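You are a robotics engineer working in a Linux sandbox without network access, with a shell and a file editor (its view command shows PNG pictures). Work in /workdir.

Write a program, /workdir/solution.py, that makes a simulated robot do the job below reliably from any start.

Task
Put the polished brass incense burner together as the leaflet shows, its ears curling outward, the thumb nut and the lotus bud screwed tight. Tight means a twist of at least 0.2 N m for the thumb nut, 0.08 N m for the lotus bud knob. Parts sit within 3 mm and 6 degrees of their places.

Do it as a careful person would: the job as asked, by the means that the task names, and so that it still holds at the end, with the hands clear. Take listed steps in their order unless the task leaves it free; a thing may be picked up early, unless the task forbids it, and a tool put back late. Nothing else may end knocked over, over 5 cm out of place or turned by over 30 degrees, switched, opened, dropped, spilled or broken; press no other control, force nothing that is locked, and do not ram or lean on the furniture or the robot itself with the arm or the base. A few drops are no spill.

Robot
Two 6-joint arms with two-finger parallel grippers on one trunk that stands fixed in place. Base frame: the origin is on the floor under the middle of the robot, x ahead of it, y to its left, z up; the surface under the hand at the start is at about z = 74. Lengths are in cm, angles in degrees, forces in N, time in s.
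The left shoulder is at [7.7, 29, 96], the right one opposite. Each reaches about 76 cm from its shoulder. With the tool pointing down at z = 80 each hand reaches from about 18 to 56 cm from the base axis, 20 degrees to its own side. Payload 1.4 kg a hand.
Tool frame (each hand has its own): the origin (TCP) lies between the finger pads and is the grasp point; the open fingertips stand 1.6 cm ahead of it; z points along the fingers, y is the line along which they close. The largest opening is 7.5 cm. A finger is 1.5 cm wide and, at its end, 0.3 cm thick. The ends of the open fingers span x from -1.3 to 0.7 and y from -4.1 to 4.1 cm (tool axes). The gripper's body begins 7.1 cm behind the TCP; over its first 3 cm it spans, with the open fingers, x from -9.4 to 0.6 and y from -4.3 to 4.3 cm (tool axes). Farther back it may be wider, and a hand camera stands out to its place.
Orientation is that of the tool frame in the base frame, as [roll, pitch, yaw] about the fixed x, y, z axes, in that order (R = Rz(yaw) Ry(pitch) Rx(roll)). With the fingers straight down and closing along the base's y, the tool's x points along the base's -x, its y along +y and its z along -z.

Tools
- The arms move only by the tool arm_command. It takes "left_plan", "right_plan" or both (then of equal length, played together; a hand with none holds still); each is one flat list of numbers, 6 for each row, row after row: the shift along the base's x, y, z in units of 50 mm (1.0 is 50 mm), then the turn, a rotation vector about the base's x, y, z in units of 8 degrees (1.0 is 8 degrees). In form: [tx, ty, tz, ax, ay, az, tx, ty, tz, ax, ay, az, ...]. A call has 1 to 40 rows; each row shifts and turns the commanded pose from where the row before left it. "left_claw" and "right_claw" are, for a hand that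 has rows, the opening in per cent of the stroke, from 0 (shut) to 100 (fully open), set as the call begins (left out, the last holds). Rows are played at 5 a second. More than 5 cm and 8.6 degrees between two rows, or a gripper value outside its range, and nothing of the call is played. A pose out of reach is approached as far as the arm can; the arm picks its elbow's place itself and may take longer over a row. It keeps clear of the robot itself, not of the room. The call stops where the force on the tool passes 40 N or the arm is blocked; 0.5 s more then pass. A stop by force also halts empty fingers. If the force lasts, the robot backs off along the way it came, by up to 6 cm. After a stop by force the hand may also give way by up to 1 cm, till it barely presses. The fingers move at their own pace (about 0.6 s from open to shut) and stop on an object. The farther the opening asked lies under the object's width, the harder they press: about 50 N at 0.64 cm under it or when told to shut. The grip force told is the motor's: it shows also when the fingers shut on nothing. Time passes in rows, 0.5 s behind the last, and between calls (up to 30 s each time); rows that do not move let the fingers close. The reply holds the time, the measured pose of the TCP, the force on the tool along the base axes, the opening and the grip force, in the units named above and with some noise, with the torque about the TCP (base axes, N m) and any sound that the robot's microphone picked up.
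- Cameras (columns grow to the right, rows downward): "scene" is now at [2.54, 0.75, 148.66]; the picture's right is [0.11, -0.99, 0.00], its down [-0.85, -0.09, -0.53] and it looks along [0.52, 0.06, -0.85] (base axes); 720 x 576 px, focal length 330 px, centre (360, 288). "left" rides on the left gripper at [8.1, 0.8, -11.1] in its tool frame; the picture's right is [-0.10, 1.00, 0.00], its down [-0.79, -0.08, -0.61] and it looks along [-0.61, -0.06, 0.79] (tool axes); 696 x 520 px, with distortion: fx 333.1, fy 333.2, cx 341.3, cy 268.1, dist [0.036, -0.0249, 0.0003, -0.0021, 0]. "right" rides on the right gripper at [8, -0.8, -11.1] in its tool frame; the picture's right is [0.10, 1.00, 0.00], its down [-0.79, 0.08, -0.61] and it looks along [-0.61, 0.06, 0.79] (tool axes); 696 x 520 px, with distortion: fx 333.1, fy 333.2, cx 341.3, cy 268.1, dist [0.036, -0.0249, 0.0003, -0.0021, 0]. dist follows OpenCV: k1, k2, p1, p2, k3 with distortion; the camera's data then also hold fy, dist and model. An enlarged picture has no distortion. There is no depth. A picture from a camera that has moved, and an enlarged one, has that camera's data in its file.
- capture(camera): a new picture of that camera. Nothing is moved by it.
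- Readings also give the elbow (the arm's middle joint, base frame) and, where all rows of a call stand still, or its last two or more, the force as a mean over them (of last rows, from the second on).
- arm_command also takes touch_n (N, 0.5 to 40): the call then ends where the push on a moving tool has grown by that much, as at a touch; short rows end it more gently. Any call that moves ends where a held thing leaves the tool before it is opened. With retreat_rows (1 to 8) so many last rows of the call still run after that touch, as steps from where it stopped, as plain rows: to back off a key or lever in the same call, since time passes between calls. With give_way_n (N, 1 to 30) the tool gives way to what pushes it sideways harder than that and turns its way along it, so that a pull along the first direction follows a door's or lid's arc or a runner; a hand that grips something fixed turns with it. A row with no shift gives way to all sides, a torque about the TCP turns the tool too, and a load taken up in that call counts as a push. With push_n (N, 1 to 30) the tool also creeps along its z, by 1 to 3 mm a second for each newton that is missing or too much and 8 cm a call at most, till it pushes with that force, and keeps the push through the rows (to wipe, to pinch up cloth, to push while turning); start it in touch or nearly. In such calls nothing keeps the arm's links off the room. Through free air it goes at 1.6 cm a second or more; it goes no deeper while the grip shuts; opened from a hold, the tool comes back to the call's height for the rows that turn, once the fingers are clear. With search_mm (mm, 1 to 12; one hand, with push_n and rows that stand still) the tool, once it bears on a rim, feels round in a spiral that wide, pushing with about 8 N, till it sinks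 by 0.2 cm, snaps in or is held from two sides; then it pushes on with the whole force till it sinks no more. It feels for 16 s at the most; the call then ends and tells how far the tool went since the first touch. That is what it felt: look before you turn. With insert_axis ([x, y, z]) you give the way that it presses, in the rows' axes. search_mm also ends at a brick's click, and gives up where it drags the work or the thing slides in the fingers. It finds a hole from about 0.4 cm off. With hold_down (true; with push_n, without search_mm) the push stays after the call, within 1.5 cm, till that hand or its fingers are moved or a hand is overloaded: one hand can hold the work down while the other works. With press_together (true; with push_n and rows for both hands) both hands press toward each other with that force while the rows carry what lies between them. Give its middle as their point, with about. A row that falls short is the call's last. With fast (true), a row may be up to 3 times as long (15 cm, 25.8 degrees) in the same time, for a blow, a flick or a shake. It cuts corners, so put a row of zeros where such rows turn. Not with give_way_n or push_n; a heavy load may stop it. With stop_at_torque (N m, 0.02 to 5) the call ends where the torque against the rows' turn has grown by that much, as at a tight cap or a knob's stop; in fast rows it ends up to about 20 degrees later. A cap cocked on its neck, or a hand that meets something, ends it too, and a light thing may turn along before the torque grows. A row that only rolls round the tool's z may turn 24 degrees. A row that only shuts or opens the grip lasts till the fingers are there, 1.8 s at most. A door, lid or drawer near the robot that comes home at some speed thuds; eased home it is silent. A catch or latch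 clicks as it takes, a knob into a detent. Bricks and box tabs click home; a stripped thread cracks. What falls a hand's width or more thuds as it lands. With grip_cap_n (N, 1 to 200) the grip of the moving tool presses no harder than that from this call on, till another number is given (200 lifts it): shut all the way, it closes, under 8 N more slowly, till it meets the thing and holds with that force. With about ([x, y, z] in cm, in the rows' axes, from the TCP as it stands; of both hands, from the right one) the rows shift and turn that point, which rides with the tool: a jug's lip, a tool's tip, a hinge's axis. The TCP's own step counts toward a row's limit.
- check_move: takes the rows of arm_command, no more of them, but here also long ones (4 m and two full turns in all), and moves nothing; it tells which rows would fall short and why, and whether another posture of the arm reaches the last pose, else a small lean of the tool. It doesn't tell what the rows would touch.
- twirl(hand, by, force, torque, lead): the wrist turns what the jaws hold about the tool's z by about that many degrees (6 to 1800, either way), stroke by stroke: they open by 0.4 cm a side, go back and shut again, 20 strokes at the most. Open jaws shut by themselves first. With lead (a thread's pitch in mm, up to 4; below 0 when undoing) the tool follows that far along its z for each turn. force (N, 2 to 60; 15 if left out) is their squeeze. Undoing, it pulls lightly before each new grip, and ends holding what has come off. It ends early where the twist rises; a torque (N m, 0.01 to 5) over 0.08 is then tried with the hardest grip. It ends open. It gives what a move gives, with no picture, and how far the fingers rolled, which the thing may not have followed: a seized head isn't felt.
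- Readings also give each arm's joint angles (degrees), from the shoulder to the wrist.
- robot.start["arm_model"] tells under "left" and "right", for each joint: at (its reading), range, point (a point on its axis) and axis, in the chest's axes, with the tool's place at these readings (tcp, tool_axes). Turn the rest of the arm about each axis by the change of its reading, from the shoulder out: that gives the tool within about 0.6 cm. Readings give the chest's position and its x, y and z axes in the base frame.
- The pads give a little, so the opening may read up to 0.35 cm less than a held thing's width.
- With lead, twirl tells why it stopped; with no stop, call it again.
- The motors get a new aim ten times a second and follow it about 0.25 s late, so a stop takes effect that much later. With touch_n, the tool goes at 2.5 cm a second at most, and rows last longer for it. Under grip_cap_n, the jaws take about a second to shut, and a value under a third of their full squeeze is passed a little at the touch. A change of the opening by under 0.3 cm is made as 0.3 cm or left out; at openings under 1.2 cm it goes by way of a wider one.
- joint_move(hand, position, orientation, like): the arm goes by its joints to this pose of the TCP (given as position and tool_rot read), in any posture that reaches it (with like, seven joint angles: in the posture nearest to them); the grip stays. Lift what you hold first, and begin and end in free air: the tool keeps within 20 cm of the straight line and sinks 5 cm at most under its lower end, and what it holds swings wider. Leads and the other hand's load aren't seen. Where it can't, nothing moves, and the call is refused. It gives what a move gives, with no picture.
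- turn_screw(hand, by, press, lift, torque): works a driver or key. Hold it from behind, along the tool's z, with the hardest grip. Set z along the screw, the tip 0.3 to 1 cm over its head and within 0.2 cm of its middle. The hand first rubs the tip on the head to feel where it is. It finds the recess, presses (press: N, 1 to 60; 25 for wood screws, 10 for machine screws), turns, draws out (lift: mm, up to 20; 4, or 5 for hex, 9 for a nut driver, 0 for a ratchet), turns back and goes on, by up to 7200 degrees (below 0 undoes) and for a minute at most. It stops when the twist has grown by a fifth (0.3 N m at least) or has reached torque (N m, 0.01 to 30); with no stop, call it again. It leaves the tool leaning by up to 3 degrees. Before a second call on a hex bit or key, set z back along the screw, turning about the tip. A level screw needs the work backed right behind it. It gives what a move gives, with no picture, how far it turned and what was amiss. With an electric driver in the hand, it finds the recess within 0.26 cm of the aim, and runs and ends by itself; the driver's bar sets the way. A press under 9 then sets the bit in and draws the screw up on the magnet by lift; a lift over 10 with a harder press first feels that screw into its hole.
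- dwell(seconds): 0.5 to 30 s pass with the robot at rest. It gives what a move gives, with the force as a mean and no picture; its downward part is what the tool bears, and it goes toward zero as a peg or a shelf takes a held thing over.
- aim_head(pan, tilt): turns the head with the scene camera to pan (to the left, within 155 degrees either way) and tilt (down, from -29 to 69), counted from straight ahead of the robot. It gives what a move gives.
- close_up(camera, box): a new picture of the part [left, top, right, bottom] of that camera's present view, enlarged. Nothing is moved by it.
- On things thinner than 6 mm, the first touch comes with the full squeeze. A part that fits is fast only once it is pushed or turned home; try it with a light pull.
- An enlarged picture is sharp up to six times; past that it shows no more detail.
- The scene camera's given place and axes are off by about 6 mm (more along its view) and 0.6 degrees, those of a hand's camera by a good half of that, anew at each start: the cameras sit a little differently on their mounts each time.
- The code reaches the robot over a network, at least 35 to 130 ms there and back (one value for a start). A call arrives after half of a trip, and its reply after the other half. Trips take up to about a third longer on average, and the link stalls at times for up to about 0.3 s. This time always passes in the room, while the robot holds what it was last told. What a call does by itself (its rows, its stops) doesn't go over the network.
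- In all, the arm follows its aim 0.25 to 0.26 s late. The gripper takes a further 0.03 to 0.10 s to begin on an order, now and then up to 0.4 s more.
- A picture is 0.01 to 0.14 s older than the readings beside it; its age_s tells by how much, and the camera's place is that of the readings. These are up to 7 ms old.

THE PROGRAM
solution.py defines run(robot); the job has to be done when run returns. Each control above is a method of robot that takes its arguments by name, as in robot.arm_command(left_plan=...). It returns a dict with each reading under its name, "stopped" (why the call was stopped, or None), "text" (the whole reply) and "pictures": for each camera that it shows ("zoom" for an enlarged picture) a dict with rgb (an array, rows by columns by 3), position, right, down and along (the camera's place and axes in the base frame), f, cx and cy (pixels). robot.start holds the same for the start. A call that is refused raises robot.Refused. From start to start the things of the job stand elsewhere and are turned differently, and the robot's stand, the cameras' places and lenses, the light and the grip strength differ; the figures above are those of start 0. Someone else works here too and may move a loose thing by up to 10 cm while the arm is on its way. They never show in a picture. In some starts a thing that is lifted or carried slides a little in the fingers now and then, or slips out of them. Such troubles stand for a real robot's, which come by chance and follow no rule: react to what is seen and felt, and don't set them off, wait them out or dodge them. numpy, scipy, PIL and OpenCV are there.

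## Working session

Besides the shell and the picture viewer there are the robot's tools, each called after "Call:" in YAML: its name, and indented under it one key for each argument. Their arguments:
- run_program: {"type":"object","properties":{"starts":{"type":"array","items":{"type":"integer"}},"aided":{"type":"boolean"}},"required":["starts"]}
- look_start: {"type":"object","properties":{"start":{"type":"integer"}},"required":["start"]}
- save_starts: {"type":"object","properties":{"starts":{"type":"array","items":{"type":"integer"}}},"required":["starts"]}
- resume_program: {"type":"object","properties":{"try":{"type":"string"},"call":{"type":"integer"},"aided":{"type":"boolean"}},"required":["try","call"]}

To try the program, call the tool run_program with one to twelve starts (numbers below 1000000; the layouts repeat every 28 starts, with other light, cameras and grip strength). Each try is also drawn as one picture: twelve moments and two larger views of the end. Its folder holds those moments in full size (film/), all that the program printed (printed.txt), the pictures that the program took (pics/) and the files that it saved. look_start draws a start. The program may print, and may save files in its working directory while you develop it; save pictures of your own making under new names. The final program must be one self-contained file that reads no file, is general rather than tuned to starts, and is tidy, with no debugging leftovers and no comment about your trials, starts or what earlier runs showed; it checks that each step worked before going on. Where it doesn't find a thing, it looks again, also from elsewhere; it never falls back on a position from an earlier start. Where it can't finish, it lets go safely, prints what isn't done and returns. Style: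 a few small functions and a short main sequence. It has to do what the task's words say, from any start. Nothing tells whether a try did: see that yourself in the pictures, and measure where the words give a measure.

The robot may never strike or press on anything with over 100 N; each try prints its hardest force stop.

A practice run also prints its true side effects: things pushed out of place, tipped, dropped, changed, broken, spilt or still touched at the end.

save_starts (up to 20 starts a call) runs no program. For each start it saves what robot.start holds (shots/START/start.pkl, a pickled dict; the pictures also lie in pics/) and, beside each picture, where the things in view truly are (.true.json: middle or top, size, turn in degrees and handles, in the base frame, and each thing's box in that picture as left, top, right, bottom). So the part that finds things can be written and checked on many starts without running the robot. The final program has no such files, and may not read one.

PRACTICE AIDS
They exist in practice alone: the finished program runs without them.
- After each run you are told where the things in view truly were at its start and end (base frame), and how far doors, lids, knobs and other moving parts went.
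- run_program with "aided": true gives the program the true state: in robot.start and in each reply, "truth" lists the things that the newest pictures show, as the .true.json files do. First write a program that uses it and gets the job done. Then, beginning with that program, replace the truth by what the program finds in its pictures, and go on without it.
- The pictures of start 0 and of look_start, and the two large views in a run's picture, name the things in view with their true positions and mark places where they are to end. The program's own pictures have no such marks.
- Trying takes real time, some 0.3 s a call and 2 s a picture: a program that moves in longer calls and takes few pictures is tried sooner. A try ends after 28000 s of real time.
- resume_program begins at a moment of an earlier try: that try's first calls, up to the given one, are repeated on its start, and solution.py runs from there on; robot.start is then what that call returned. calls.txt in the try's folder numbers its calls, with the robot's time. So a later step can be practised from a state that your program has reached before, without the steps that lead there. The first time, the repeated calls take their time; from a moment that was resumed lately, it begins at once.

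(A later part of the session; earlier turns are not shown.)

```bash
cd /workdir; cat src/c_parts.py src/c_z_find.py
```

```text
# The parts. Each one's frame has its origin in the middle of its foot and z upward, as it sits in the burner.

TABLE = 74.0
PAD = 0.7  # how far ahead of the TCP the fingers hold
LIGHT = 4  # N, the push that lets a thread take


def mouth(x, y, z, at=0.0):
    return box(x, y, z, z + 0.005, at)[1:]


def stud(r, z0, z1):
    return lathe([(0, z0), (r, z0), (r, z1 - 0.1), (r - 0.08, z1), (0, z1)], 16)


def turned(profile):
    return lathe([(0, profile[0][1]), *profile, (0, profile[-1][1])])


def spun(T, angles):
    """T turned about its own z by each of the angles."""
    return [T @ pose(rotation=turn(Z, angle)) for angle in angles]


def grasps(pads, leans):
    """Tool poses that close along the y of one of the pads' frames, leaning from its z by each of the angles."""
    return [T @ pose(rotation=turn(Y, angle) @ DOWN) @ pose(-PAD * Z) for T in pads for angle in leans]


def within(degrees, of=0):
    return range(of - degrees, of + degrees + 1, 5)


def resting(mesh, rotation, yaws):
    """Poses in which the shape, turned so, rests on z = 0 with its middle over the origin."""
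    points = mesh.faces.reshape(-1, 3) @ rotation.T
    T = pose(-np.r_[(rotation @ mesh.middle)[:2], points[:, 2].min()], rotation)
    return [pose(rotation=turn(Z, yaw)) @ T for yaw in yaws]


class Part(Body):
    """weight: N. width: across the grip. symmetry: the turns about its z that leave it alike. rests: the ways it may be
    found, as (shape, rotation, yaws). lays: the rotations it can be set down in. seat: its pose on its base, and entry:
    how far above that it meets the base. twist (N m) and press (N): what screws it tight."""

    def __init__(self, name, shape, weight, width, holds, symmetry, rests, lays, base=None, seat=None, entry=0, twist=0, press=0):
        super().__init__(shape)
        self.name, self.shape, self.weight, self.width, self.grasps = name, shape, weight, width, np.array(holds)
        self.symmetry, self.rests, self.lays = symmetry, rests, lays
        self.base, self.seat, self.entry, self.twist, self.press = base, seat, entry, twist, press


ROUND, HALF, BOTH, ANY = range(0, 360, 15), range(0, 180, 15), (0, 180), (0,)
UP, LEANING, LYING, OVER = (turn(Y, angle) for angle in (0, 8, 88, 180))
FINGER = np.array([[(x1, y1, z), (x0, y1, z), (x0, y0, z), (x1, y0, z)] for z, x0, x1, y0, y1 in (
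    (-5.7, -9.0, 0.52, 0.37, 2.6), (-3.27, -4.82, 0.55, 0.2, 1.6), (-1.57, -3.12, 0.62, 0.06, 0.78),
    (-0.07, -1.91, 0.56, 0, 0.5), (1.45, -0.58, 0.54, 0, 0.27))])
HOLDER = apply(pose(rotation=turn(Y, -3)), box(2.54, 2.32, 0, 1.8))


def fingers(gap):
    finger = FINGER + gap / 2 * Y
    return [capped(finger), capped(finger[:, ::-1] * [1, -1, 1])]


def make_plinth():
    """Held by its post."""
    shape = Mesh(box(13.95, 9.87, 0, 1.3), box(11.48, 7.61, 1.3, 2.02), box(1.18, 0.62, 2.02, 8.05), stud(0.29, 8.05, 10.04))
    return Part("plinth", shape, 14, 1.2, grasps(spun(pose(5.5 * Z), (90, 270)), within(35)), BOTH, [(shape, UP, HALF)], [])


def make_stem(plinth):
    """Held by its upper flange."""
    shape = Mesh(turned([(2.7, 0), (2.7, 0.4), (1.73, 1.5), (1.73, 2.68), (1.34, 2.9), (1.34, 3.5), (2.1, 3.72), (2.1, 4)]),
                 mouth(1.27, 0.77, 4))
    rests = [(shape, UP, HALF), (shape, turn(Y, 81), ROUND), (shape, OVER, ANY)]
    return Part("stem", shape, 3.6, 4.2, grasps(spun(pose(3.75 * Z), range(0, 360, 30)), within(135)), BOTH, rests, [UP, turn(Y, 81)],
                plinth, pose(2.07 * Z), 7.97)


def make_bowl(plinth):
    """Held by its rim."""
    profile = [(2.2, 0), (3.58, 0.5), (4.59, 1.08), (5.21, 1.75), (5.73, 2.35), (5.9, 2.95), (5.86, 3.55), (5.57, 4.15), (4.96, 4.73),
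               (4.64, 5.12), (4.75, 6.6), (4.37, 6.6), (4.45, 5.18), (5.2, 4.1), (5.45, 3.1), (5, 2), (3.9, 1.2), (1.33, 0.9), (1.33, 2.48)]
    shape = Mesh(turned(profile), mouth(1.2, 0.72, 2.48), *[box(1.8, 1.17, 2.57, 4.75, x) for x in (-6.5, 6.5)],
                 *[mouth(1.08, 0.62, 4.75, x) for x in (-6.7, 6.7)])
    pads = [T for around in spun(pose(), HALF) for T in spun(around @ pose([0, 4.5, 6.3]), BOTH)]
    rests = [(shape, UP, HALF), *[(shape, turn(turn(Z, angle) @ X, 18), HALF) for angle in range(0, 360, 60)]]
    return Part("bowl", shape, 9, 0.5, grasps(pads, within(50)), BOTH, rests, [UP], plinth, pose(6.05 * Z), 4.0)


def make_nut(bowl):
    """Held by its knurled head."""
    shape = Mesh(turned([(0.78, 0), (0.78, 1.46), (1.36, 1.46), (1.345, 2.86), (0.8, 2.94)]))
    holds = grasps(spun(pose(2.5 * Z), BOTH), within(120)) + grasps(spun(pose(1.8 * Z), BOTH), within(55, 180))
    rests = [(shape, UP, ANY), (shape, LYING, ROUND), (shape, OVER, ANY)]
    return Part("thumb nut", shape, 1, 2.8, holds, ROUND, rests, [LEANING, LYING], bowl, pose(2.45 * Z), 1.45, 0.26, LIGHT)


def make_ear(name, bowl):
    """Held between its back and the underside of its curl, which are parallel; with the very fingertips if it lies flat."""
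    outline = [((-0.72, 2.0), (0.69, 2.0)), ((-0.72, 3.56), (0.79, 3.42)), ((0.07, 5.71), (1.32, 4.88)),
               ((1.72, 7.1), (2.19, 5.49)), ((2.83, 6.89), (2.77, 5.21)), ((3.1, 6.52), (3.24, 5.65))]
    stacks = [capped([[(a, 0.28, b), (c, 0.28, d), (c, -0.28, d), (a, -0.28, b)] for (c, d), (a, b) in outline]),
              box(0.82, 0.56, 0, 2.0, -0.04)]
    shape, pads, flat = Mesh(*stacks), spun(pose([2.2, 0, 6.15], turn(Y, 49)), (90, 270)), [turn(X, 90), turn(X, -90)]
    holds = grasps(pads, within(45)) + [backed(T, 0.8) for T in grasps(pads, [*within(40, -90), *within(40, 90)])]
    rests = [(Mesh(*stacks, HOLDER), turn(Y, 3), ROUND), *[(shape, rotation, ROUND) for rotation in flat]]
    return Part(name, shape, 0.5, 2.1, holds, ANY, rests, flat, bowl, pose([6.72, 0, 2.97]), 1.8)


def make_lid(bowl):
    """Held by its boss."""
    shape = Mesh(turned([(4.26, 0), (4.26, 0.7), (4.87, 0.7), (4.88, 0.96), (4.36, 1.11), (4.19, 1.7), (4.03, 2.1), (3.78, 2.4),
                         (3.22, 2.7), (2.38, 3.0), (1.62, 3.3), (1.3, 3.44), (1.27, 4.78)]), stud(0.25, 4.78, 5.67))
    return Part("lid", shape, 3.3, 2.6, grasps([pose(4.45 * Z)], within(45)), ROUND, [(shape, UP, ANY)], [UP], bowl, pose(5.9 * Z), 0.7)


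def make_bud(lid):
    """Held by its belly, and pressed hard while it is tightened, or the lid would turn along."""
    shape = Mesh(turned([(1.09, 0), (1.1, 0.25), (0.72, 0.68), (1.08, 1.25), (1.31, 1.6), (1.35, 2), (1.33, 2.4), (1.2, 2.7),
                         (0.97, 3.1), (0.58, 3.5), (0.02, 4)]))
    rests = [(shape, UP, ANY), (shape, LYING, ROUND)]
    return Part("lotus bud", shape, 1.1, 2.7, grasps(spun(pose(2.05 * Z), BOTH), within(135)), ROUND, rests, [LEANING, LYING],
                lid, pose(4.78 * Z), 0.9, 0.12, 14)


def burner():
    """The parts, in the order of the leaflet."""
    plinth = make_plinth()
    bowl = make_bowl(plinth)
    lid = make_lid(bowl)
    return [plinth, make_stem(plinth), bowl, make_nut(bowl), make_ear("first ear", bowl), make_ear("second ear", bowl), lid, make_bud(lid)]


# Finding the parts from the head

def brass(view):
    """1 where the picture shows brass over the table."""
    hue, saturation, value = cv2.split(cv2.cvtColor(cv2.GaussianBlur(view.rgb, (0, 0), 1.0), cv2.COLOR_RGB2HSV))
    table = np.zeros(hue.shape, np.float32)
    corners = np.array([(19, -60, TABLE), (74, -60, TABLE), (74, 65, TABLE), (19, 65, TABLE)])
    cv2.fillConvexPoly(table, np.int32(view.pixels(corners)), 1)
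    return table * ((hue > 26) & (hue < 68) & (saturation > 0.35) & (value > 45))


def silhouette(view, body, margin=0.0):
    mask = np.zeros(view.size[::-1], np.uint8)
    for face in np.int32(view.pixels(apply(body.T, body.mesh.faces)) + 0.5):
        cv2.fillConvexPoly(mask, face, 1)
    width = 2 * round(margin * view.f / view.depth(body.middle())) + 1
    return cv2.dilate(mask, np.ones((width, width), np.uint8)) > 0


def brass_spots(view, mask, size):
    """The pixels round which the mask looks most like a lone patch of that size."""
    width = size * view.f / view.depth(np.array([50, 0, TABLE]))
    near, around = (cv2.GaussianBlur(mask, (0, 0), k * width) for k in (0.3, 0.6))
    merit, spots = np.where(near > 0.1, 2 + near - (1.6 if size < 4 else 0.6) * around, 0).astype(np.float32), []
    while merit.max() > 0 and len(spots) < 2 + 25 / size:
        spots.append(cv2.minMaxLoc(merit)[3])
        cv2.circle(merit, spots[-1], int(max(0.6 * width, 40)), 0, -1)
    return np.array(spots)


def match(view, mask, mesh, T):
    """Fits the shape, starting from T and resting on the table. Gives a score, the shape and its pose."""
    body = Body(mesh, T)
    for reaches in ((8, 5), (4, 3, 2)):
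        middle = body.middle()
        height = middle[2] - body.cloud()[:, 2].min() + TABLE + 0.4
        body.T = pose(view.at_height(view.pixels(middle), height) - middle) @ body.T
        shown, = fit([view], [body], {body: doubt(1, 0.3, 4, 20)}, (), reaches)
    inside = mask[silhouette(view, body)]
    beyond = mask[silhouette(view, body, 0.8) & ~silhouette(view, body, 0.2)].sum() / (inside.sum() + 1)
    return shown - min(beyond, 1) / 2 - (inside.sum() <= 0.03 * len(inside)), mesh, body.T


def find(view, mask, rests):
    """The shape and pose, of the ways a thing may rest, that best match a brass patch. The pose is None if none does."""
    matches, spots = [(0.5, rests[0][0], None)], brass_spots(view, mask, rests[0][0].breadth)
    for mesh, rotation, yaws in rests:
        lying = resting(mesh, rotation, yaws)
        height = apply(lying[0], mesh.middle)[2]
        poses = [pose(view.at_height(spot, TABLE + 0.4 + height) - height * Z) @ T for spot in spots for T in lying]
        matches += [match(view, mask, mesh, T) for T in likeliest(view, Body(mesh), poses, (), 1.5 + 0.3 * mesh.size)[:4]]
        score, mesh, T = max(matches, key=lambda m: m[0])
        if score > 0.75 and rests[-1][0].size > 5:
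            break
    dbg('find', np.round(sorted([m[0] for m in matches])[::-1][:3], 2), level=2)  # dbg
    if T is not None:
        mask[silhouette(view, Body(mesh, T), 0.4)] = 0
    return mesh, T


def head_view(robot):
    """The table in two enlarged pictures of the head camera, side by side."""
    robot.aim_head(pan=0, tilt=58)
    whole = View(robot.capture(camera="scene")["pictures"]["scene"])
    (left, top), (right, _) = whole.pixels(np.array([(80, 72, TABLE), (45, -50, TABLE)])).astype(int)
    half = (right - left) // 2
    halves = [robot.close_up(camera="scene", box=[int(v) for v in (u, top, u + half, top + 0.8 * half)])["pictures"]["zoom"]
              for u in (left, left + half)]
    return View({**halves[0], "rgb": np.hstack([picture["rgb"] for picture in halves])})


def bare_spots(view):
    """Places where the view shows the bare green table."""
    hue, saturation, _ = cv2.split(cv2.cvtColor(view.rgb, cv2.COLOR_RGB2HSV))
    bare = cv2.erode(np.uint8((hue > 75) & (hue < 200) & (saturation > 0.1)), np.ones((9, 9), np.uint8))
    ring = 3 * np.array([turn(Z, angle) @ X for angle in ROUND] + [0 * X])
    return [p for p in np.mgrid[26:48:5, -50:51:5, TABLE:TABLE + 1].reshape(3, -1).T
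            if bare[tuple(np.clip(view.pixels(p + ring), 0, view.size - 1).astype(int).T[::-1])].all()]
```

```bash
cd /workdir; cat src/d_arm.py src/e_plan.py
```

```text
# The arms

STIFFNESS = np.array([80, 80, 80, 10, 10, 10])  # N m a radian
PLAY = np.radians([0.3, 0.8, 0.65, 0.6, 0.5, 0.5])  # how far friction lets each joint rest from its aim
LIMITS = np.radians([[-130, -80, 12, -70, -85, -116], [130, 110, 158, 101, 85, 116]])
FADE = np.array([2.3, -2.0, 1.75, -1.5, 1.25, -1.0, 0.8, -0.55, 0.3, 0])
PALM = Mesh(*[box(10, 8.6, z, z + 1.95, -4.4) for z in (-11, -9.05)], *[box(7, 7, z, z + 3, -4.4) for z in (-20, -17, -14)],
            box(4, 4.6, -14, -9.7, 8.4), box(6, 3, -13, -10, 3.5))
CORNERS = np.array([(x, side * y, z) for side in (-1, 1) for x, y, z in ((-9.4, 4.3, -7.1), (10.4, 2.3, -9.7), (10.4, 2.3, -14),
                                                                         (-7.9, 3.5, -20), (-0.9, 3.5, -20))])
PLATFORM = (16, 85.5)  # x and z of the top front edge of what the arms stand on


class Trouble(Exception):
    """A step that didn't work."""


class Linkage:
    """An arm's geometry. Its angles (radians): heading, shoulder, elbow, wrist pitch, wrist yaw and roll."""

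    def __init__(self, start, side):
        model = start["arm_model"][side]
        p, axis = np.array(model["point"]) + start["chest position"], np.array(model["axis"][6])
        hub = p[6] + axis * ((p[5] - p[6]) @ axis)
        tool = pose(np.add(model["tcp"], start["chest position"]), np.transpose(model["tool_axes"]))
        self.base, self.hub = np.r_[p[0, :2], p[1, 2]], apply(inv(tool), hub)
        self.lengths = norm(np.diff([self.base, p[1], p[3], p[4], hub], axis=0), axis=1)

    def tool(self, q):
        T = pose(self.base)
        for axis, angle, link in zip((Z, Y, Y, Y, X, Z), q, (*np.array([X, Z, Z, Z]) * self.lengths[:, None], 0 * Z, -self.hub)):
            T = T @ pose(rotation=turn(axis, np.degrees(angle))) @ pose(link)
        return T

    def angles(self, T):
        """The angles for one pose or for a stack of them."""
        offset, upper, fore, wrist = self.lengths
        x, y, z = np.moveaxis(T[..., :3, :3] @ self.hub + T[..., :3, 3] - self.base, -1, 0)
        heading = np.arctan2(y, x)
        facing = Rot.from_rotvec(heading[..., None] * Z).inv() * Rot.from_matrix(T[..., :3, :3])
        pitch, yaw, roll = np.moveaxis(facing.as_euler("YXZ"), -1, 0)
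        pitch = pitch % (2 * np.pi)
        r, z = np.hypot(x, y) - offset - wrist * np.sin(pitch), z - wrist * np.cos(pitch)
        elbow = np.arccos(np.clip((r * r + z * z - upper ** 2 - fore ** 2) / (2 * upper * fore), -1, 1))
        shoulder = np.arctan2(r, z) - np.arctan2(fore * np.sin(elbow), upper + fore * np.cos(elbow))
        return np.stack([heading, shoulder, elbow, pitch - shoulder - elbow, yaw, roll], -1)

    def jacobian(self, q):
        T = self.tool(q)
        return np.array([difference(T, self.tool(q + 1e-4 * e)) / 1e-4 for e in np.eye(6)]).T


class Hand(Linkage):
    """An arm with its gripper and camera. Poses given to it and by it are true ones, as the cameras see them."""

    def __init__(self, robot, side):
        super().__init__(robot.start, side)
        self.robot, self.side, self.lens = robot, side, robot.start["pictures"][side]
        self.note(robot.start)
        self.mount = self.given_mount = inv(self.read) @ View(self.lens).read
        self.aim, self.droop, self.error = self.angles(self.read), np.zeros(6), np.zeros(6)
        self.held, self.grasp, self.empty_droop = None, None, np.zeros(6)

    def note(self, reply):
        self.read = pose(reply[self.side + "_position"],
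                         Rot.from_euler("xyz", reply[self.side + "_tool_rot"], degrees=True).as_matrix())
        self.gap, self.reply = reply[self.side + "_finger_gap"], reply

    def facing(self, T):
        return Rot.from_rotvec(self.angles(T)[..., :1] * Z)

    def offset(self, T, read, sign):
        """T moved by the error of the readings, which turns with the arm's heading."""
        shift, twist = (self.facing(read).apply(sign * e) for e in np.split(self.error, 2))
        T = T.copy()
        T[..., :3, 3] += shift
        T[..., :3, :3] = Rot.from_rotvec(twist).as_matrix() @ T[..., :3, :3]
        return T

    def pose(self):
        return self.offset(self.read, self.read, 1)

    def joints(self, T):
        """The joint readings at which the tool is truly at T."""
        return self.angles(self.offset(T, self.offset(T, self.offset(T, T, -1), -1), -1))

    def ease(self, T):
        """How far the poses are from the arm's limits, from the table and from the robot's own platform; 1 is ample."""
        q = np.stack([self.angles(T), self.joints(T)])
        room = np.degrees(np.minimum(q - LIMITS[0] - np.radians([0, 0, 12, 0, 0, 0]), LIMITS[1] - q)).min((0, -1))
        x, y, z = np.moveaxis(T[..., :3, :] @ np.c_[CORNERS, np.ones(len(CORNERS))].T, -2, 0)
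        away = np.hypot(x - self.base[0], y - self.base[1]).min(-1)
        above = np.maximum(x - PLATFORM[0], z - PLATFORM[1]).min(-1)
        return np.min([room / 12, z.min(-1) - TABLE - 0.7, (away - 12) / 4, (above - 1) / 2], axis=0)

    def cloud(self, gap):
        """Points on the gripper and on what it holds, in the tool's frame."""
        load = [apply(inv(self.grasp), self.held.shape.cloud)] if self.held else []
        return np.concatenate([Mesh(*fingers(gap)).cloud, PALM.cloud, *load])

    def bearing(self, T, point, load):
        """What the joint aims need on top to bear a load (N) that hangs at a point of the tool's frame."""
        return self.jacobian(self.joints(T)).T @ np.r_[Z, np.cross(T[:3, :3] @ point, Z)] * load / 100 / STIFFNESS

    def aim_for(self, T):
        """The joint aims that bring the tool to T under its load."""
        extra = self.bearing(T, apply(inv(self.grasp), self.held.shape.middle), self.held.weight) if self.held else 0
        return np.clip(self.joints(T) + self.droop + extra, *LIMITS)

    def shake(self, q):
        """A step of every joint through its friction, signed so that the tool stays nearly still."""
        steps = PLAY * (np.indices([2] * 6).reshape(6, -1).T * 2 - 1)[32:]
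        return steps[norm(steps @ self.jacobian(q)[:3].T, axis=1).argmin()]

    def call(self, control, **arguments):
        try:
            self.note(getattr(self.robot, control)(**arguments))
        except self.robot.Refused as refusal:
            raise Trouble(f"the {self.side} arm refused a move ({refusal})")

    def play(self, aims, gap=None, **options):
        """Plays joint aims, one a row, the fingers going to the gap. Tells whether an asked-for stop ended it."""
        if gap is not None:
            options[self.side + "_claw"] = float(np.clip(gap / 0.075, 0, 100))
        path = [self.aim]
        for q in np.clip(aims, *LIMITS):
            step = norm(difference(self.tool(path[-1]), self.tool(q)).reshape(2, 3), axis=1) / [4.5, np.radians(8.2)]
            path += list(np.linspace(path[-1], q, int(step.max() / (3 if "fast" in options else 1)) + 2)[1:])
        for first in range(1, len(path), 40):
            batch = path[first:first + 40]
            tools = [self.tool(q) for q in (self.aim, *batch)]
            rows = np.array([difference(A, B) for A, B in zip(tools, tools[1:])]) / np.repeat([5, np.radians(8)], 3)
            self.call("arm_command", **{self.side + "_plan": rows.ravel().tolist()}, **options)
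            self.aim = self.angles(self.read) if self.reply["stopped"] else batch[-1]
            dbg_reply(self)  # dbg
            if self.reply["stopped"] and "torque" not in self.reply["stopped"]:
                raise Trouble(f"the {self.side} arm was {self.reply['stopped']}")
            if self.reply["stopped"]:
                return True
        return False

    def paced(self, poses, step):
        """Joint aims along the poses that start and end gently, at most step cm apart."""
        aims = np.array([self.aim, *map(self.aim_for, poses)])
        tools = [self.tool(q) for q in aims]
        moves = np.array([difference(A, B) for A, B in zip(tools, tools[1:])])
        way = np.cumsum(np.r_[0, np.maximum(norm(moves[:, :3], axis=1) / step, np.degrees(norm(moves[:, 3:], axis=1)) / 7) + 1e-6])
        count = int(way[-1]) + 4
        speed = np.minimum(1, np.minimum(np.arange(1, count + 1), np.arange(count, 0, -1)) / 3)
        return np.array([np.interp(np.cumsum(speed) / speed.sum() * way[-1], way, q) for q in aims.T]).T

    def settle(self, aims):
        """Plays the aims and shakes the joints loose at the last."""
        self.play([*aims, *(aims[-1] + FADE[:, None] * self.shake(aims[-1]))])

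    def jiggle(self, aims):
        """Plays the aims with the joints shaken all the way, so that friction doesn't hold them back."""
        self.settle([q + 1.3 * (-1) ** (len(aims) - k) * self.shake(aims[-1]) for k, q in enumerate(aims)] + [aims[-1]])

    def move(self, poses, step=2.5, gain=1.0):
        """Goes along the poses. That share of what it then misses the last by is learnt as droop."""
        self.settle(self.paced(poses, step))
        self.droop += gain * (self.joints(poses[-1]) - self.angles(self.read))

    def height(self, seat):
        return (self.pose() @ inv(self.grasp) - seat)[2, 3]

    def line(self, T):
        start = self.pose()
        return [nudged(start, t * difference(start, T)) for t in (0.25, 0.5, 0.75, 1)]

    def reach(self, T, within=0.1, step=1.5):
        for gain in (0.8, 0.5, 0.4):
            self.move(self.line(T), step, gain)
            if norm(difference(self.pose(), T) * [1, 1, 0.5, 6, 6, 6]) < within:
                break

    def grip(self, gap):
        self.play([self.aim] * 5, gap)

    def holds(self, part):
        return -0.45 < self.gap - part.width < 0.4 and self.reply[self.side + "_gripper_force"] > 10

    def check_grip(self, part):
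        if not self.holds(part):
            raise Trouble(f"the {part.name} is not in the fingers")

    def take(self, part, grasp):
        self.held, self.grasp, self.empty_droop = part, grasp, self.droop.copy()

    def unload(self):
        self.held, self.droop = None, self.empty_droop

    def picture(self, points, margin):
        """An enlarged picture that holds the points, with margin cm round them."""
        local = apply(inv(self.pose() @ self.mount), points)
        size, f = np.array(self.lens["rgb"].shape[1::-1]), self.lens["f"]
        uv = np.clip(f * local[:, :2] / np.maximum(local[:, 2:], 3) + [self.lens["cx"], self.lens["cy"]], 0, size)
        scale = f / local[:, 2].mean()
        half = size * np.clip((np.maximum(np.ptp(uv, axis=0) / 2 + margin * scale, 5.5 * scale) / size).max(), 1 / 12, 0.5)
        middle = np.clip((uv.min(0) + uv.max(0)) / 2, half, size - half)
        view = View(self.robot.close_up(camera=self.side, box=np.r_[middle - half, middle + half].astype(int).tolist())["pictures"]["zoom"])
        self.read = view.read @ inv(self.given_mount)
        view.T = self.pose() @ self.mount
        view.fingers = Fingers(view, self)
        return view

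    def learn(self, view):
        """Takes the error of the readings from a view whose true pose has been found."""
        self.error = self.facing(self.read).inv().apply(difference(self.read, view.fingers.T).reshape(2, 3)).ravel()

    def calibrate(self):
        """Finds where the camera sits on the gripper, from its picture of the open fingers."""
        view = self.picture(apply(self.pose(), [(0, -3, -1), (0, 3, 1)]), 2.5)
        body = Body(view.fingers.mesh)
        body.T = likeliest(view, body, [pose(d * view.T[:3, 2]) @ self.pose() for d in np.arange(-1, 1.1, 0.25)], (), 1.2)[0]
        if fit([view], [body], {body: doubt(0.3, 0.3, 0.3, 0.3)}, (), (8, 5, 3))[0] > 0.6:
            self.mount = inv(body.T) @ view.T
        dbg('calibrate', self.side, (inv(self.pose()) @ body.T)[:3, 3])  # dbg


class Fingers:
    """A hand's fingers, which ride with the camera of a view."""

    def __init__(self, view, hand):
        self.view, self.mesh, self.mount = view, Mesh(*fingers(hand.gap)), hand.mount

    @property
    def T(self):
        return self.view.T @ inv(self.mount)


# Planning grasps

STROKE = 190  # degrees that a part is screwed at one grip
PITCH, THREAD = 0.1, 0.7  # of both threads: a turn, and how high a part sits on its stud before it takes
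Plan = namedtuple("Plan", "merit effort regrips hand start grasp goal")


def clearance(tree, points, T):
    return tree.query(apply(T, points), distance_upper_bound=4)[0].clip(0, 4).min()


def opening(part):
    return part.width + 2.2


def handiness(hand, part, poses, back, up):
    """How easily the hand holds the part at each pose (rows) by each grasp (columns), also when it has drawn back
    and up by so much. 1 is ample, below 0 it can't."""
    tools = poses[:, None] @ part.grasps
    foot = (poses[:, 2, :3] @ part.mesh.cloud.T).min(1) + poses[:, 2, 3]
    corners = np.concatenate(fingers(opening(part))).reshape(-1, 3)
    merit = np.minimum(1.2, 4 * ((tools[..., 2, :3] @ corners.T).min(-1) + tools[..., 2, 3] - foot[:, None]))
    merit[(tools[..., 2, 2] > 0) | (norm(tools[..., :3, 3] - hand.base, axis=-1) > 78)] = -1
    for T in (tools, raised(backed(tools, back), up)):
        if (merit > 0).any():
            merit[merit > 0] = np.minimum(merit[merit > 0], hand.ease(T[merit > 0]))
    return merit


def seat_handiness(hand, part, seats):
    """The same at the seats, where a part that is screwed is held from straight above, at the start of a stroke."""
    merit = handiness(hand, part, seats, 0, part.entry + 2)
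    if part.twist:
        roll = hand.joints((seats[:, None] @ part.grasps).reshape(-1, 4, 4))[:, 5].reshape(merit.shape)
        merit[(part.grasps[:, 2, 2] > -0.999) | (np.abs(np.degrees(roll) + STROKE / 2) > 8)] = -1
    return merit


def roomiest(tree, points, tools, merit, effort, ample):
    """Of the tool poses, the best in merit less effort, once its clearance counts too. Gives (merit, effort, index)."""
    best = (-1, 9, 0)
    for i in np.argsort(effort - merit):
        if merit[i] > max(0, best[0] - best[1] + effort[i]):
            best = max(best, (min(merit[i], (clearance(tree, points, tools[i]) - 0.3) / ample), effort[i], i), key=lambda b: b[0] - b[1])
    return best


def best_grasp(hand, part, tree, goals, worth, regrips):
    """The hand's best plan to take the part to one of the goals, given their worth for each grasp."""
    starts = np.array(spun(part.T, part.symmetry))
    first = handiness(hand, part, starts, 5.5, 0)
    wide, narrow = hand.cloud(opening(part)), hand.cloud(part.width + 0.8)
    best, bound = Plan(-1, 0, regrips, hand, None, None, None), np.minimum(first.max(0), worth.max(0))
    leaning = 0.2 * (part.grasps[:, 2, 2] + 1)
    for j in np.argsort(leaning - bound)[:300]:
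        if bound[j] > max(0, best.merit - best.effort + leaning[j]):
            picks, ends = starts @ part.grasps[j], goals @ part.grasps[j]
            a = roomiest(tree, wide, picks, first[:, j], 0.1 * np.abs(hand.joints(picks) - hand.aim).sum(1), 1.2)
            b = roomiest(tree, narrow[narrow[:, 2] < -0.5], ends, worth[:, j], 0.05 * np.abs(hand.joints(ends)[:, 4:]).sum(1), 0.6)
            plan = Plan(min(a[0], b[0]), a[1] + b[1] + leaning[j], regrips, hand, starts[a[2]], part.grasps[j], goals[b[2]])
            if plan.merit > 0 and (best.grasp is None or plan.merit - plan.effort > best.merit - best.effort):
                best = plan
    return best


def lay_downs(part, tree, spots):
    """Poses on bare table in which the part can be set down."""
    rests = [T for rotation in part.lays for T in resting(part.shape, rotation, range(0, 360, 20))]
    return np.array([pose(spot) @ T for spot in spots if tree.query(spot)[0] > 5 + part.shape.size / 2 for T in rests])


def best_plan(part, hands, free, tree, seats, spots):
    """The next grasp for one of the free hands. It takes the part to a seat or, where that is too awkward,
    to a place on the table from which either hand gets it there with the fewest new grips."""
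    worth = {hand: seat_handiness(hand, part, seats) for hand in hands}
    plans = [best_grasp(hand, part, tree, seats, worth[hand], 0) for hand in free]
    places = lay_downs(part, tree, spots)
    if max(plan.merit for plan in plans) < 0.45 and len(places):
        holds = {hand: handiness(hand, part, places, 5.5, 0) for hand in hands}
        for regrips in (1, 2, 3):
            value = np.max([np.minimum(holds[hand], worth[hand].max(0)).max(1) for hand in hands], axis=0)
            worth = {hand: np.minimum(holds[hand], value[:, None]) for hand in hands}
            plans += [best_grasp(hand, part, tree, places, worth[hand], regrips) for hand in free]
            if max(plan.merit for plan in plans) > 0.6:
                break
    plan = max(plans, key=lambda p: min(p.merit, 0.7) - 0.25 * p.regrips - 0.3 * p.effort - 9 * (p.grasp is None))
    dbg('plan', part.name, [round(float(p.merit), 2) for p in plans], plan.hand.side, plan.regrips, *([] if plan.grasp is None else [np.degrees(plan.hand.joints(T @ plan.grasp)).round().astype(int) for T in (plan.start, plan.goal)] + [plan.goal[:3, 3].round(), plan.goal[:3, 2].round(1)]))  # dbg
    if plan.grasp is None:
        raise Trouble(f"the {part.name} can't be reached")
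    return plan
```

```bash
cd /workdir; cat src/f_job.py src/x_dbg.py tools/main_dev.py
```

```text
# The job

WORK = pose([27.8, -5.3, TABLE], turn(Z, 117))  # the plinth's pose at which the hands reach every seat


def aimed(place, yaw, lean=0):
    """The tool pointing down at a place, leaning forward along the yaw."""
    return pose(place, turn(Z, yaw) @ turn(Y, -lean) @ DOWN)


def levelled(T, height):
    return pose([*T[:2, 3], height], turn(Z, np.degrees(np.arctan2(T[1, 0], T[0, 0]))))


def register(view, bodies, others, radius):
    """Finds a hand view's true pose from bodies whose places are known. Gives the best share of a body's edges seen."""
    start, tries = view.T, []
    for depth in (-0.6, -0.3, 0, 0.3, 0.6):
        view.T = pose(depth * radius * start[:3, 2]) @ start
        score, shift = best_shift(view, bodies, [view.fingers, *others], radius)
        tries.append((score, pose(-shift) @ view.T))
    view.T = max(tries, key=lambda t: t[0])[1]
    return max(fit([view], bodies, {view: doubt(1, 1, 3, 3)}, [view.fingers, *others], (20, 12, 6, 3)))


class Job:
    def __init__(self, robot):
        self.robot, self.parts = robot, burner()
        self.hands = [Hand(robot, side) for side in ("left", "right")]
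        self.plinth, self.built, self.holders, self.spots = self.parts[0], [], [], []

    def other(self, hand):
        return self.hands[hand is self.hands[0]]

    def around(self, *but):
        return [body for body in self.parts + self.holders if body.T is not None and body not in but]

    def obstacles(self, but, *points):
        return cKDTree(np.concatenate([np.zeros((1, 3)), *points, *[body.cloud() for body in self.around(but)]]))

    def seats(self, part):
        """The poses that the part may end in."""
        if part is self.plinth:
            return np.array([WORK])
        taken = [p.T[:3, 3] for p in self.built if p.shape.size == part.shape.size]
        seats = [T @ part.seat for T in spun(part.base.T, ROUND if part.symmetry is ROUND else BOTH)]
        return np.array([T for T in seats if all(norm(T[:3, 3] - p) > 3 for p in taken)])

    def plan(self, part, free):
        return best_plan(part, self.hands, free, self.obstacles(part), self.seats(part), self.spots)

    # Moving through the air

    def travel(self, hand, goal):
        """Goes to the goal by the joints, in an arch high enough to clear what stands on the table."""
        other = self.other(hand)
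        tree, points = self.obstacles(hand.held, apply(other.pose(), other.cloud(other.gap))), hand.cloud(hand.gap)
        t = np.linspace(0, 1, 21)
        share = np.clip(1.3 * t - 0.15, 0, 1)[:, None]
        level = [hand.tool(q) for q in (1 - share) * hand.angles(hand.pose()) + share * hand.angles(goal)]
        enough = min(2.5, 0.8 * clearance(tree, points, level[0]), 0.8 * clearance(tree, points, goal))
        paths = []
        for height in (0, 3, 6, 9, 12, 16):
            arch = [raised(T, height * min(1, 5 * s, 5 - 5 * s)) for T, s in zip(level, t)]
            arch = [hand.tool(np.clip(hand.angles(T), *LIMITS)) for T in arch[1:-1]] + [goal]
            room = min(min(clearance(tree, points, T), apply(T, points)[:, 2].min() - TABLE - 0.5) for T in arch[1:-2])
            paths.append((min(enough, room) - height / 1000, arch))
        dbg('travel', hand.side, goal[:3, 3], np.degrees(hand.joints(goal)).round(), [round(float(p[0]), 1) for p in paths], level=2)  # dbg
        hand.move(max(paths, key=lambda path: path[0])[1], 2.5 if hand.held else 4)

    def park(self, hand, elsewhere=False):
        """Takes the hand out of the head's sight of the table."""
        side = np.sign(hand.base[1])
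        T = aimed([16, 56 * side, 102], 68 * side) if elsewhere else aimed([26, 44 * side, 98], 30 * side)
        if norm(difference(hand.pose(), T)[:3]) > 6:
            self.travel(hand, T)

    def lookout(self, hand):
        """The hand's pose beside the burner in which its camera looks across at it."""
        side = np.sign(hand.base[1])
        return aimed(self.plinth.T[:3, 3] + [4, 22 * side, 21], -93 * side, 45)

    def watch(self, hand):
        if norm(difference(hand.pose(), self.lookout(hand))[:3]) > 2.5:
            self.travel(hand, self.lookout(hand))
            hand.grip(7.5)

    # Seeing

    def survey(self, elsewhere=False):
        """Finds the burner, as far as it is built, and the loose parts from the head."""
        for hand in self.hands:
            self.park(hand, elsewhere)
        view = head_view(self.robot)
        mask, self.spots = brass(view), bare_spots(view)
        if self.built:
            local = [inv(self.plinth.T) @ part.T for part in self.built]
            whole = Mesh(*[apply(T, stack) for T, part in zip(local, self.built) for stack in part.shape.stacks])
            _, found = find(view, mask, [(whole, UP, ROUND)])
            if found is not None:
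                found = min(spun(levelled(found, TABLE), BOTH), key=lambda T: norm(difference(T, self.plinth.T)))
                dbg('burner', dd(self.plinth.T, found))  # dbg
                for T, part in zip(local, self.built):
                    part.T = found @ T
        held = [hand.held for hand in self.hands]
        for part in sorted(set(self.parts) - {*self.built, *held}, key=lambda p: (-p.shape.breadth, p.name)):
            part.mesh, part.T = find(view, mask, part.rests)
        dbg_view('survey', [view], self.around())  # dbg
        dbg('survey', len(self.spots), [(p.name[:6], None if p.T is None else p.middle().round().tolist() + [round(p.T[2, 2], 2)]) for p in self.parts if p not in self.built])  # dbg

    def look(self, hand, part, radius=3.5):
        """Finds a standing part, and with it the hand's own true pose, in the hand's picture."""
        view = hand.picture(part.cloud(), radius)
        others = [body for body in self.around(part) if norm(body.middle() - part.middle()) < 14]
        register(view, [part], others, radius)
        if part.base and part.symmetry is BOTH:
            part.T = likeliest(view, part, spun(part.T, range(-20, 21, 4)), [view.fingers], 0.1)[0]
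        loose = {view: doubt(1, 1, 2, 2), part: doubt(0.2, 0.2, 5 if part.base else 0.2, 5)}
        shown, = fit([view], [part], loose, [view.fingers, *others], (10, 6, 4, 2.5))
        dbg_view('look ' + part.name, [view], [part], others)  # dbg
        dbg('look', part.name, round(shown, 2), 'jump', dd(hand.pose(), view.fingers.T), 'part', part.middle(), part.T[:3, 2], dbg_truth(self, part))  # dbg
        if shown < 0.5:
            raise Trouble(f"the {part.name} is not where it was")
        hand.learn(view)

    def see_grasp(self, hand, view):
        """Finds how the held part lies in the fingers, which it may have slid or swung in."""
        part, tool = hand.held, view.fingers.T
        swings = [tool @ pose(PAD * Z, turn(Y, angle)) @ pose(-PAD * Z) @ inv(hand.grasp) for angle in (0, -6, 6, -14, 14)]
        tries = []
        for part.T in [swings[0], *likeliest(view, part, swings, [view.fingers], 1)[:2]]:
            tries.append((*fit([view], [part], {part: doubt(0.3, 0.3, 4, 4)}, [view.fingers], (14, 8, 4)), part.T))
        dbg('   grasp', np.round([t[0] for t in tries], 2), level=2)  # dbg
        hand.grasp = inv(max(tries, key=lambda t: t[0] + 0.04 * (t is tries[0]))[1]) @ tool

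    def observe(self, hand, part, radius):
        """Finds the part, held over the burner or standing on it, in the pictures of both hands."""
        helper, before = self.other(hand), hand.pose()
        if hand.held:
            hand.check_grip(part)
            part.T = before @ inv(hand.grasp)
        points = np.concatenate([part.cloud(), part.base.cloud()])
        own, side = hand.picture(points, radius), helper.picture(np.concatenate([points, self.plinth.cloud()]), radius)
        rest = [Body(body.mesh, body.T) for body in self.built if body not in (part, part.base)]
        old = hand.grasp  # dbg
        if hand.held:
            self.see_grasp(hand, own)
        seen = [register(own, [part.base, *rest], [part], radius)]
        if hand.held:
            part.T = own.fingers.T @ inv(hand.grasp)
        seen.append(register(side, [part.base, *rest], [part, own.fingers], max(radius, 2.5)))
        loose = {own: doubt(1, 1, 3, 3), side: doubt(1, 1, 3, 3), part: doubt(0.3, 0.3, 3, 3)}
        loose.update({body: doubt(0.1, 0.1, 0.5, 2) for body in rest})
        shown = fit([own, side], [part, part.base, *rest], loose, [own.fingers, side.fingers], (14, 8, 4, 2.5))
        dbg_view('observe ' + part.name, [own, side], [part, part.base, *rest], [own.fingers])  # dbg
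        dbg('observe', np.round(seen, 2), np.round(shown, 2), 'jump', dd(before, own.fingers.T), 'slid', dd(inv(old), inv(own.fingers.T) @ part.T) if hand.held else '')  # dbg
        if min(seen) < 0.5 or shown[0] < 0.4:
            raise Trouble(f"the {'burner' if min(seen) < 0.5 else part.name} is not seen where it should be")
        hand.learn(own)
        helper.learn(side)
        if hand.held:
            hand.grasp = inv(part.T) @ hand.pose()

    # Taking and setting down

    def pick(self, part):
        """Grips the part with the hand that is better placed. Gives the plan."""
        plan = self.plan(part, self.hands)
        hand, helper = plan.hand, self.other(plan.hand)
        if self.built and norm((part.middle() - self.lookout(helper)[:3, 3])[:2]) > 22:
            self.watch(helper)
        else:
            self.park(helper)
        hand.grip(opening(part))
        for _ in range(4):
            self.travel(hand, backed(plan.start @ plan.grasp, 5.5))
            self.look(hand, part)
            plan = self.plan(part, [hand])
            off = difference(hand.pose(), backed(plan.start @ plan.grasp, 5.5))
            if norm(off[:3]) < 2.5 and norm(off[3:]) < 0.25:
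                break
        else:
            raise Trouble(f"the hand doesn't come to rest over the {part.name}")
        part.T = plan.start
        hand.reach(backed(part.T @ plan.grasp, 2.5), 0.4)
        self.look(hand, part, 1.2)
        hand.reach(part.T @ plan.grasp, 0.2)
        hand.grip(0)
        dbg('grip', part.name, hand.gap, hand.reply[hand.side + '_gripper_force'], dd(part.T @ plan.grasp, hand.pose()))  # dbg
        hand.check_grip(part)
        if part.mesh is not part.shape:
            self.holders.append(Body(Mesh(HOLDER), part.T))
        part.mesh = part.shape
        hand.take(part, plan.grasp)
        return plan

    def lift(self, hand, height):
        hand.move(hand.line(raised(hand.pose(), height)), 1)
        dbg('lift', hand.gap, np.degrees(hand.droop - hand.empty_droop))  # dbg
        hand.check_grip(hand.held)

    def release(self, hand):
        """Lets go of a part that has come to rest, and draws back."""
        part, T = hand.held, hand.pose()
        part.T = T @ inv(hand.grasp)
        hand.unload()
        hand.move([T], gain=0)
        hand.grip(part.width + 1.2)
        hand.move(hand.line(backed(hand.pose(), 5.5)), 1.5)

    def lower(self, hand, seat, depth, searches):
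        """Lets the held part down till it is depth cm over the seat. Where it catches, feels round in widening circles."""
        stuck, above = 0, hand.height(seat)
        while above > depth + 0.1 and stuck <= searches:
            T = raised(seat, above - 0.3 - 0.1 * stuck if stuck else max(above - 1.2, depth - 0.4))
            k = np.arange(30 if stuck else 3)[:, None]
            circles = np.hstack([np.cos(0.5 * k), np.sin(0.5 * k), 0 * k, 0 * k, 0 * k, 0.12 * np.sin(0.7 * k)])
            circles *= 0.14 * stuck * np.minimum(1, np.minimum(k, k[::-1]) / 8)
            hand.jiggle([*hand.paced(hand.line(T @ hand.grasp), 0.2), *(hand.aim_for(nudged(T, step) @ hand.grasp) for step in circles)])
            before, above = above, hand.height(seat)
            dbg('   lower', stuck, dd(seat, hand.pose() @ inv(hand.grasp)), hand.gap)  # dbg
            stuck = stuck + 1 if before - above < 0.18 else 0

    def put_down(self, hand, goal):
        """Sets the held part down on the table."""
        part = hand.held
        self.travel(hand, raised(goal @ hand.grasp, 3))
        self.lower(hand, goal, -3, 0)
        self.release(hand)
        part.T = pose(np.r_[part.T[:2, 3] - goal[:2, 3], 0]) @ goal
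        if goal[2, 2] > 0.9:
            part.T = levelled(part.T, TABLE)
        self.look(hand, part, 2.5)

    def fetch(self, part):
        """Gets the part into a hand in a grasp that suits its seat, setting it down and gripping anew on the way if need be."""
        for _ in range(6):
            plan = self.pick(part)
            self.lift(plan.hand, 4)
            if plan.regrips == 0:
                return plan
            self.put_down(plan.hand, plan.goal)
        raise Trouble(f"no grip on the {part.name} suits its seat")

    # Building

    def bring_plinth(self):
        """Slides the plinth to where both hands reach over it, bearing most of its weight."""
        plan = self.pick(self.plinth)
        hand, start = plan.hand, self.plinth.T
        for T in (pose([WORK[0, 3], *start[1:3, 3]], start[:3, :3]), WORK):
            for _ in range(2):
                hand.move(hand.line(T @ hand.grasp), 1.2, gain=0)
            dbg('drag', dd(T @ hand.grasp, hand.pose()))  # dbg
        self.release(hand)
        self.plinth.T = levelled(self.plinth.T, TABLE)
        self.look(hand, self.plinth)
        miss = difference(self.plinth.T, WORK)
        if norm(miss[:2]) > 3 or abs(miss[5]) > 0.2:
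            raise Trouble("the plinth isn't where the hands reach over it")

    def align(self, hand, seat):
        """Brings the held part just over its seat."""
        part = hand.held
        goal = raised(seat, part.entry + 0.7)
        for _ in range(4):
            hand.reach(goal @ hand.grasp, 0.15)
            self.observe(hand, part, 1.2)
            miss = difference(part.T, goal)
            dbg('   miss', miss[:3], np.degrees(miss[3:]))  # dbg
            if norm(miss[:3]) < 0.4 and norm(miss[3:]) < 0.04:
                return hand.reach(raised(goal, -0.3) @ hand.grasp, 0.1)
        raise Trouble(f"the {part.name} doesn't stay over its place")

    def insert(self, hand, seat):
        """Lets the held part down into its seat, or onto the start of its thread."""
        part = hand.held
        depth = THREAD if part.twist else 0
        for searches in (2, 3, 4):
            self.align(hand, seat)
            self.lower(hand, seat, depth, searches)
            self.observe(hand, part, 0.8)
            dbg('   seated', dd(seat, part.T), dbg_truth(self, part))  # dbg
            if (part.T - seat)[2, 3] < depth + min(0.3, (part.entry - depth) / 2):
                return
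            hand.move(hand.line(raised(seat, part.entry + 1.5) @ hand.grasp), 0.5, gain=0)
        raise Trouble(f"the {part.name} doesn't go in")

    def sweep(self, hand, seat):
        """Turns the held part in the air to learn what keeps it on its axis through a stroke.
        Gives the joint aims for an angle of the stroke, a height over the seat and a push."""
        part, stations, extra = hand.held, (STROKE, STROKE / 2, 0), []
        for angle in stations:
            T = raised(spun(seat, [-angle])[0], part.entry + 1.5)
            hand.move([T @ hand.grasp])
            self.observe(hand, part, 1.5)
            extra.append(hand.aim_for(T @ hand.grasp) - hand.angles(T @ hand.grasp))
        grasp, extra = hand.grasp, np.polyfit(stations, extra, 2)

        def aim(angle, height, press=0):
            T = raised(spun(seat, [-angle])[0], height) @ grasp
            return hand.angles(T) + np.polyval(extra, angle) + hand.bearing(T, apply(inv(grasp), 0 * Z), -press)
        return aim

    def stroke(self, hand, part, aim, height, degrees, twist):
        """Grips, presses, turns and lets go. Gives how far it turned before the twist stopped it."""
        press = part.press if height < THREAD / 2 else LIGHT
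        hand.play([aim(0, height)] * 4, gap=0)
        hand.check_grip(part)
        hand.play([aim(0, height, share * press) for share in (0.4, 0.8, 1)])
        angles = np.linspace(0, degrees, int(degrees / 7.2) + 1)
        if hand.play([aim(angle, height, press) for angle in angles], stop_at_torque=twist):
            degrees = min(degrees - 1, degrees - np.degrees(aim(degrees, height) - hand.aim)[5])
        dbg('   stroke', round(height, 2), round(degrees), hand.reply[hand.side + '_ft_force'], hand.reply[hand.side + '_torque'], hand.gap, dbg_truth(self, part))  # dbg
        hand.play([aim(degrees, height)] * 2)
        hand.play([aim(degrees, height + up) for up in (0, 0, 0, 0.9, 1.8)], gap=part.width + 1.2)
        hand.play([aim(angle, height + 1.8) for angle in np.linspace(degrees, 0, int(abs(degrees) / 18) + 2)], fast=True)
        return degrees

    def screw(self, hand, seat, aim):
        """Turns the held part down its thread till its twist stops two strokes running, then gives it a firm last turn."""
        part, height, stops = hand.held, hand.height(seat), 0
        hand.unload()
        for count in range(1, 25):
            degrees = self.stroke(hand, part, aim, height, *((45, 1.5 * part.twist) if stops == 2 else (STROKE, part.twist)))
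            if stops == 2:
                return hand.move(hand.line(backed(hand.pose(), 3.5)), 1.5)
            stops = stops + 1 if degrees < (60 if stops else STROKE) else 0
            height = max(0, height - PITCH * degrees / 360)
            if count % 8 == 0:
                part.T = raised(seat, height)
                self.observe(hand, part, 1)
                height = max(0, (part.T - seat)[2, 3])
                dbg('   height', dd(seat, part.T))  # dbg
                if height > THREAD - 0.2:
                    raise Trouble(f"the {part.name} doesn't take the thread")
            hand.settle([aim(0, height + up) for up in (1.8, 1.2, 0.6, 0)])
        raise Trouble(f"the {part.name} doesn't get tight")

    def confirm(self, hand, part, seat):
        """Checks that the part, let go, sits in its seat."""
        self.observe(hand, part, 1.5)
        miss = difference(seat, part.T)
        dbg('   confirm', dd(seat, part.T), dbg_truth(self, part))  # dbg
        if norm(miss[:2]) > 0.3 or miss[2] > 0.25 or norm(miss[3:5]) > 0.1:
            raise Trouble(f"the {part.name} doesn't sit in its place")
        part.T = seat

    def install(self, part):
        plan = self.fetch(part)
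        hand, seat = plan.hand, plan.goal
        self.watch(self.other(hand))
        self.travel(hand, raised(seat, part.entry + 2.5) @ hand.grasp)
        self.observe(hand, part, 4)
        aim = self.sweep(hand, seat) if part.twist else None
        self.insert(hand, seat)
        if part.twist:
            self.screw(hand, seat, aim)
        else:
            self.release(hand)
        part.T = seat
        self.confirm(hand, part, seat)


import time as _time, pickle as _pickle
np.set_printoptions(suppress=True, linewidth=220, precision=2)
_N = [0]; _LOG = open('log.txt', 'w'); _T0 = _time.time(); _CALLS = [0]
def dd(A, B):
    d = difference(A, B); return np.r_[d[:3], np.degrees(d[3:])]
def dbg(*a, level=1):
    print(f'[{_CALLS[0]} {_time.time()-_T0:.0f}s]', *a, file=_LOG, flush=True) if level == 1 else print('      .', *a, file=_LOG, flush=True)
def dbg_reply(hand):
    r = hand.reply
    odd = [k for k in r if not k.startswith(('left', 'right', 'chest', 'head')) and k not in ('stopped', 'text', 'time_s', 'truth', 'pictures')]
    if odd or r['stopped']: dbg('REPLY', r['stopped'], [(k, r[k]) for k in odd])
def dbg_view(tag, views, bodies, others=()):
    ims = []
    for view in views:
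        im = view.rgb.astype(np.uint8); o = [*bodies, *others] + ([view.fingers] if hasattr(view, 'fingers') else [])
        for b in bodies:
            P, D = visible(view, b, o, 400)
            if len(P) < 1: continue
            for p, _, oo, ss in zip(*nearest_edges(view, b, P, D, 2.5)):
                cv2.circle(im, tuple(np.round(p * 16).astype(int).tolist()), 14, (0, 255, 255) if abs(oo) < 1.5 and ss > .3 else (255, 0, 255), -1, cv2.LINE_AA, 4)
        ims.append(im[::-1, ::-1] if hasattr(view, 'fingers') else im)
    _N[0] += 1; name = f"d{_N[0]:03d}_{tag.replace(' ', '_')}"
    h = min(len(i) for i in ims); cv2.imwrite(name + '.jpg', np.hstack([i[:h] for i in ims])[..., ::-1], [1, 88])
    _pickle.dump(dict(call=_CALLS[0], views=[(v.T, v.read, v.f, v.centre, v.call, (v.fingers.T, v.gap) if hasattr(v, 'fingers') else None) for v in views], bodies=[(getattr(b, 'name', None) or _NAMES.get(len(b.mesh.faces), ''), b.T) for b in bodies]), open(name + '.pkl', 'wb'))
class _Counted:
    def __init__(s, r): s._r = r
    def __getattr__(s, k):
        f = getattr(s._r, k)
        if k in ('start', 'Refused'): return f
        def g(**a):
            _CALLS[0] += 1; return f(**a)
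        return g
_vi = View.__init__
def _view_init(s, p): _vi(s, p); s.call = _CALLS[0]
View.__init__ = _view_init
_fi = Fingers.__init__
def _f_init(s, view, hand): _fi(s, view, hand); view.gap = hand.gap
Fingers.__init__ = _f_init
def checkpoint(job, name):
    st = dict(call=_CALLS[0], built=[p.name for p in job.built], parts=[(p.T, p.mesh is EAR_IN_HOLDER) for p in job.parts], holders=[b.T for b in job.holders], spots=job.spots,
              hands=[{k: (v.name if isinstance(v, Part) else v) for k, v in h.__dict__.items() if k not in ('robot', 'reply', 'lens')} for h in job.hands],
              lens=[{k: (v if k != 'rgb' else v.shape) for k, v in h.lens.items()} for h in job.hands])
    _pickle.dump(st, open(f'ck_{name}.pkl', 'wb')); dbg('CHECKPOINT', name, 'call', _CALLS[0])
def restore(robot, st):
    job = Job.__new__(Job); job.robot, job.parts = robot, burner(); by = {p.name: p for p in job.parts}; _CALLS[0] = st['call']
    for p, (T, h) in zip(job.parts, st['parts']):
        p.T = T; p.mesh = EAR_IN_HOLDER if h else p.shape
    job.built = [by[n] for n in st['built']]; job.holders = [Body(Mesh(HOLDER), T) for T in st['holders']]; job.spots = st['spots']; job.hands = []
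    for d, lens in zip(st['hands'], st['lens']):
        h = Hand.__new__(Hand); h.__dict__.update(d); h.robot = robot; h.lens = {**lens, 'rgb': np.zeros(lens['rgb'])}; h.held = by.get(h.held); job.hands.append(h)
    return job
_NAMES = {len(p.shape.faces): p.name for p in burner()}
def dbg_truth(job, part):
    if 'truth' not in job.robot.start: return ''
    t = job.robot.capture(camera='right')['truth']; f = lambda n: min([x for x in t if n in x['name']], key=lambda x: norm(x['centre'] - part.middle()), default=None)
    return [x and (x['centre'], x['tilt'], x['yaw']) for x in (f(part.name.split()[-1]), f(part.base.name))]
def run(robot):
    robot=_Counted(robot)
    try:
        if STATE:
            job=restore(robot,STATE)
            for p in job.built[1:3]: p.T=min(job.parts[0].T@p.seats,key=lambda T:norm(difference(T,p.T)))
        else:
            job=Job(robot); job.survey()
            for h in job.hands: h.calibrate()
            checkpoint(job,'survey')
        if not job.built: job.bring_plinth(); checkpoint(job,'plinth')
        for p in job.parts[1:]:
            if p not in job.built: job.install(p); checkpoint(job,p.name.replace(' ','_'))
    except Trouble as t: dbg('TROUBLE',t); print(t)
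```

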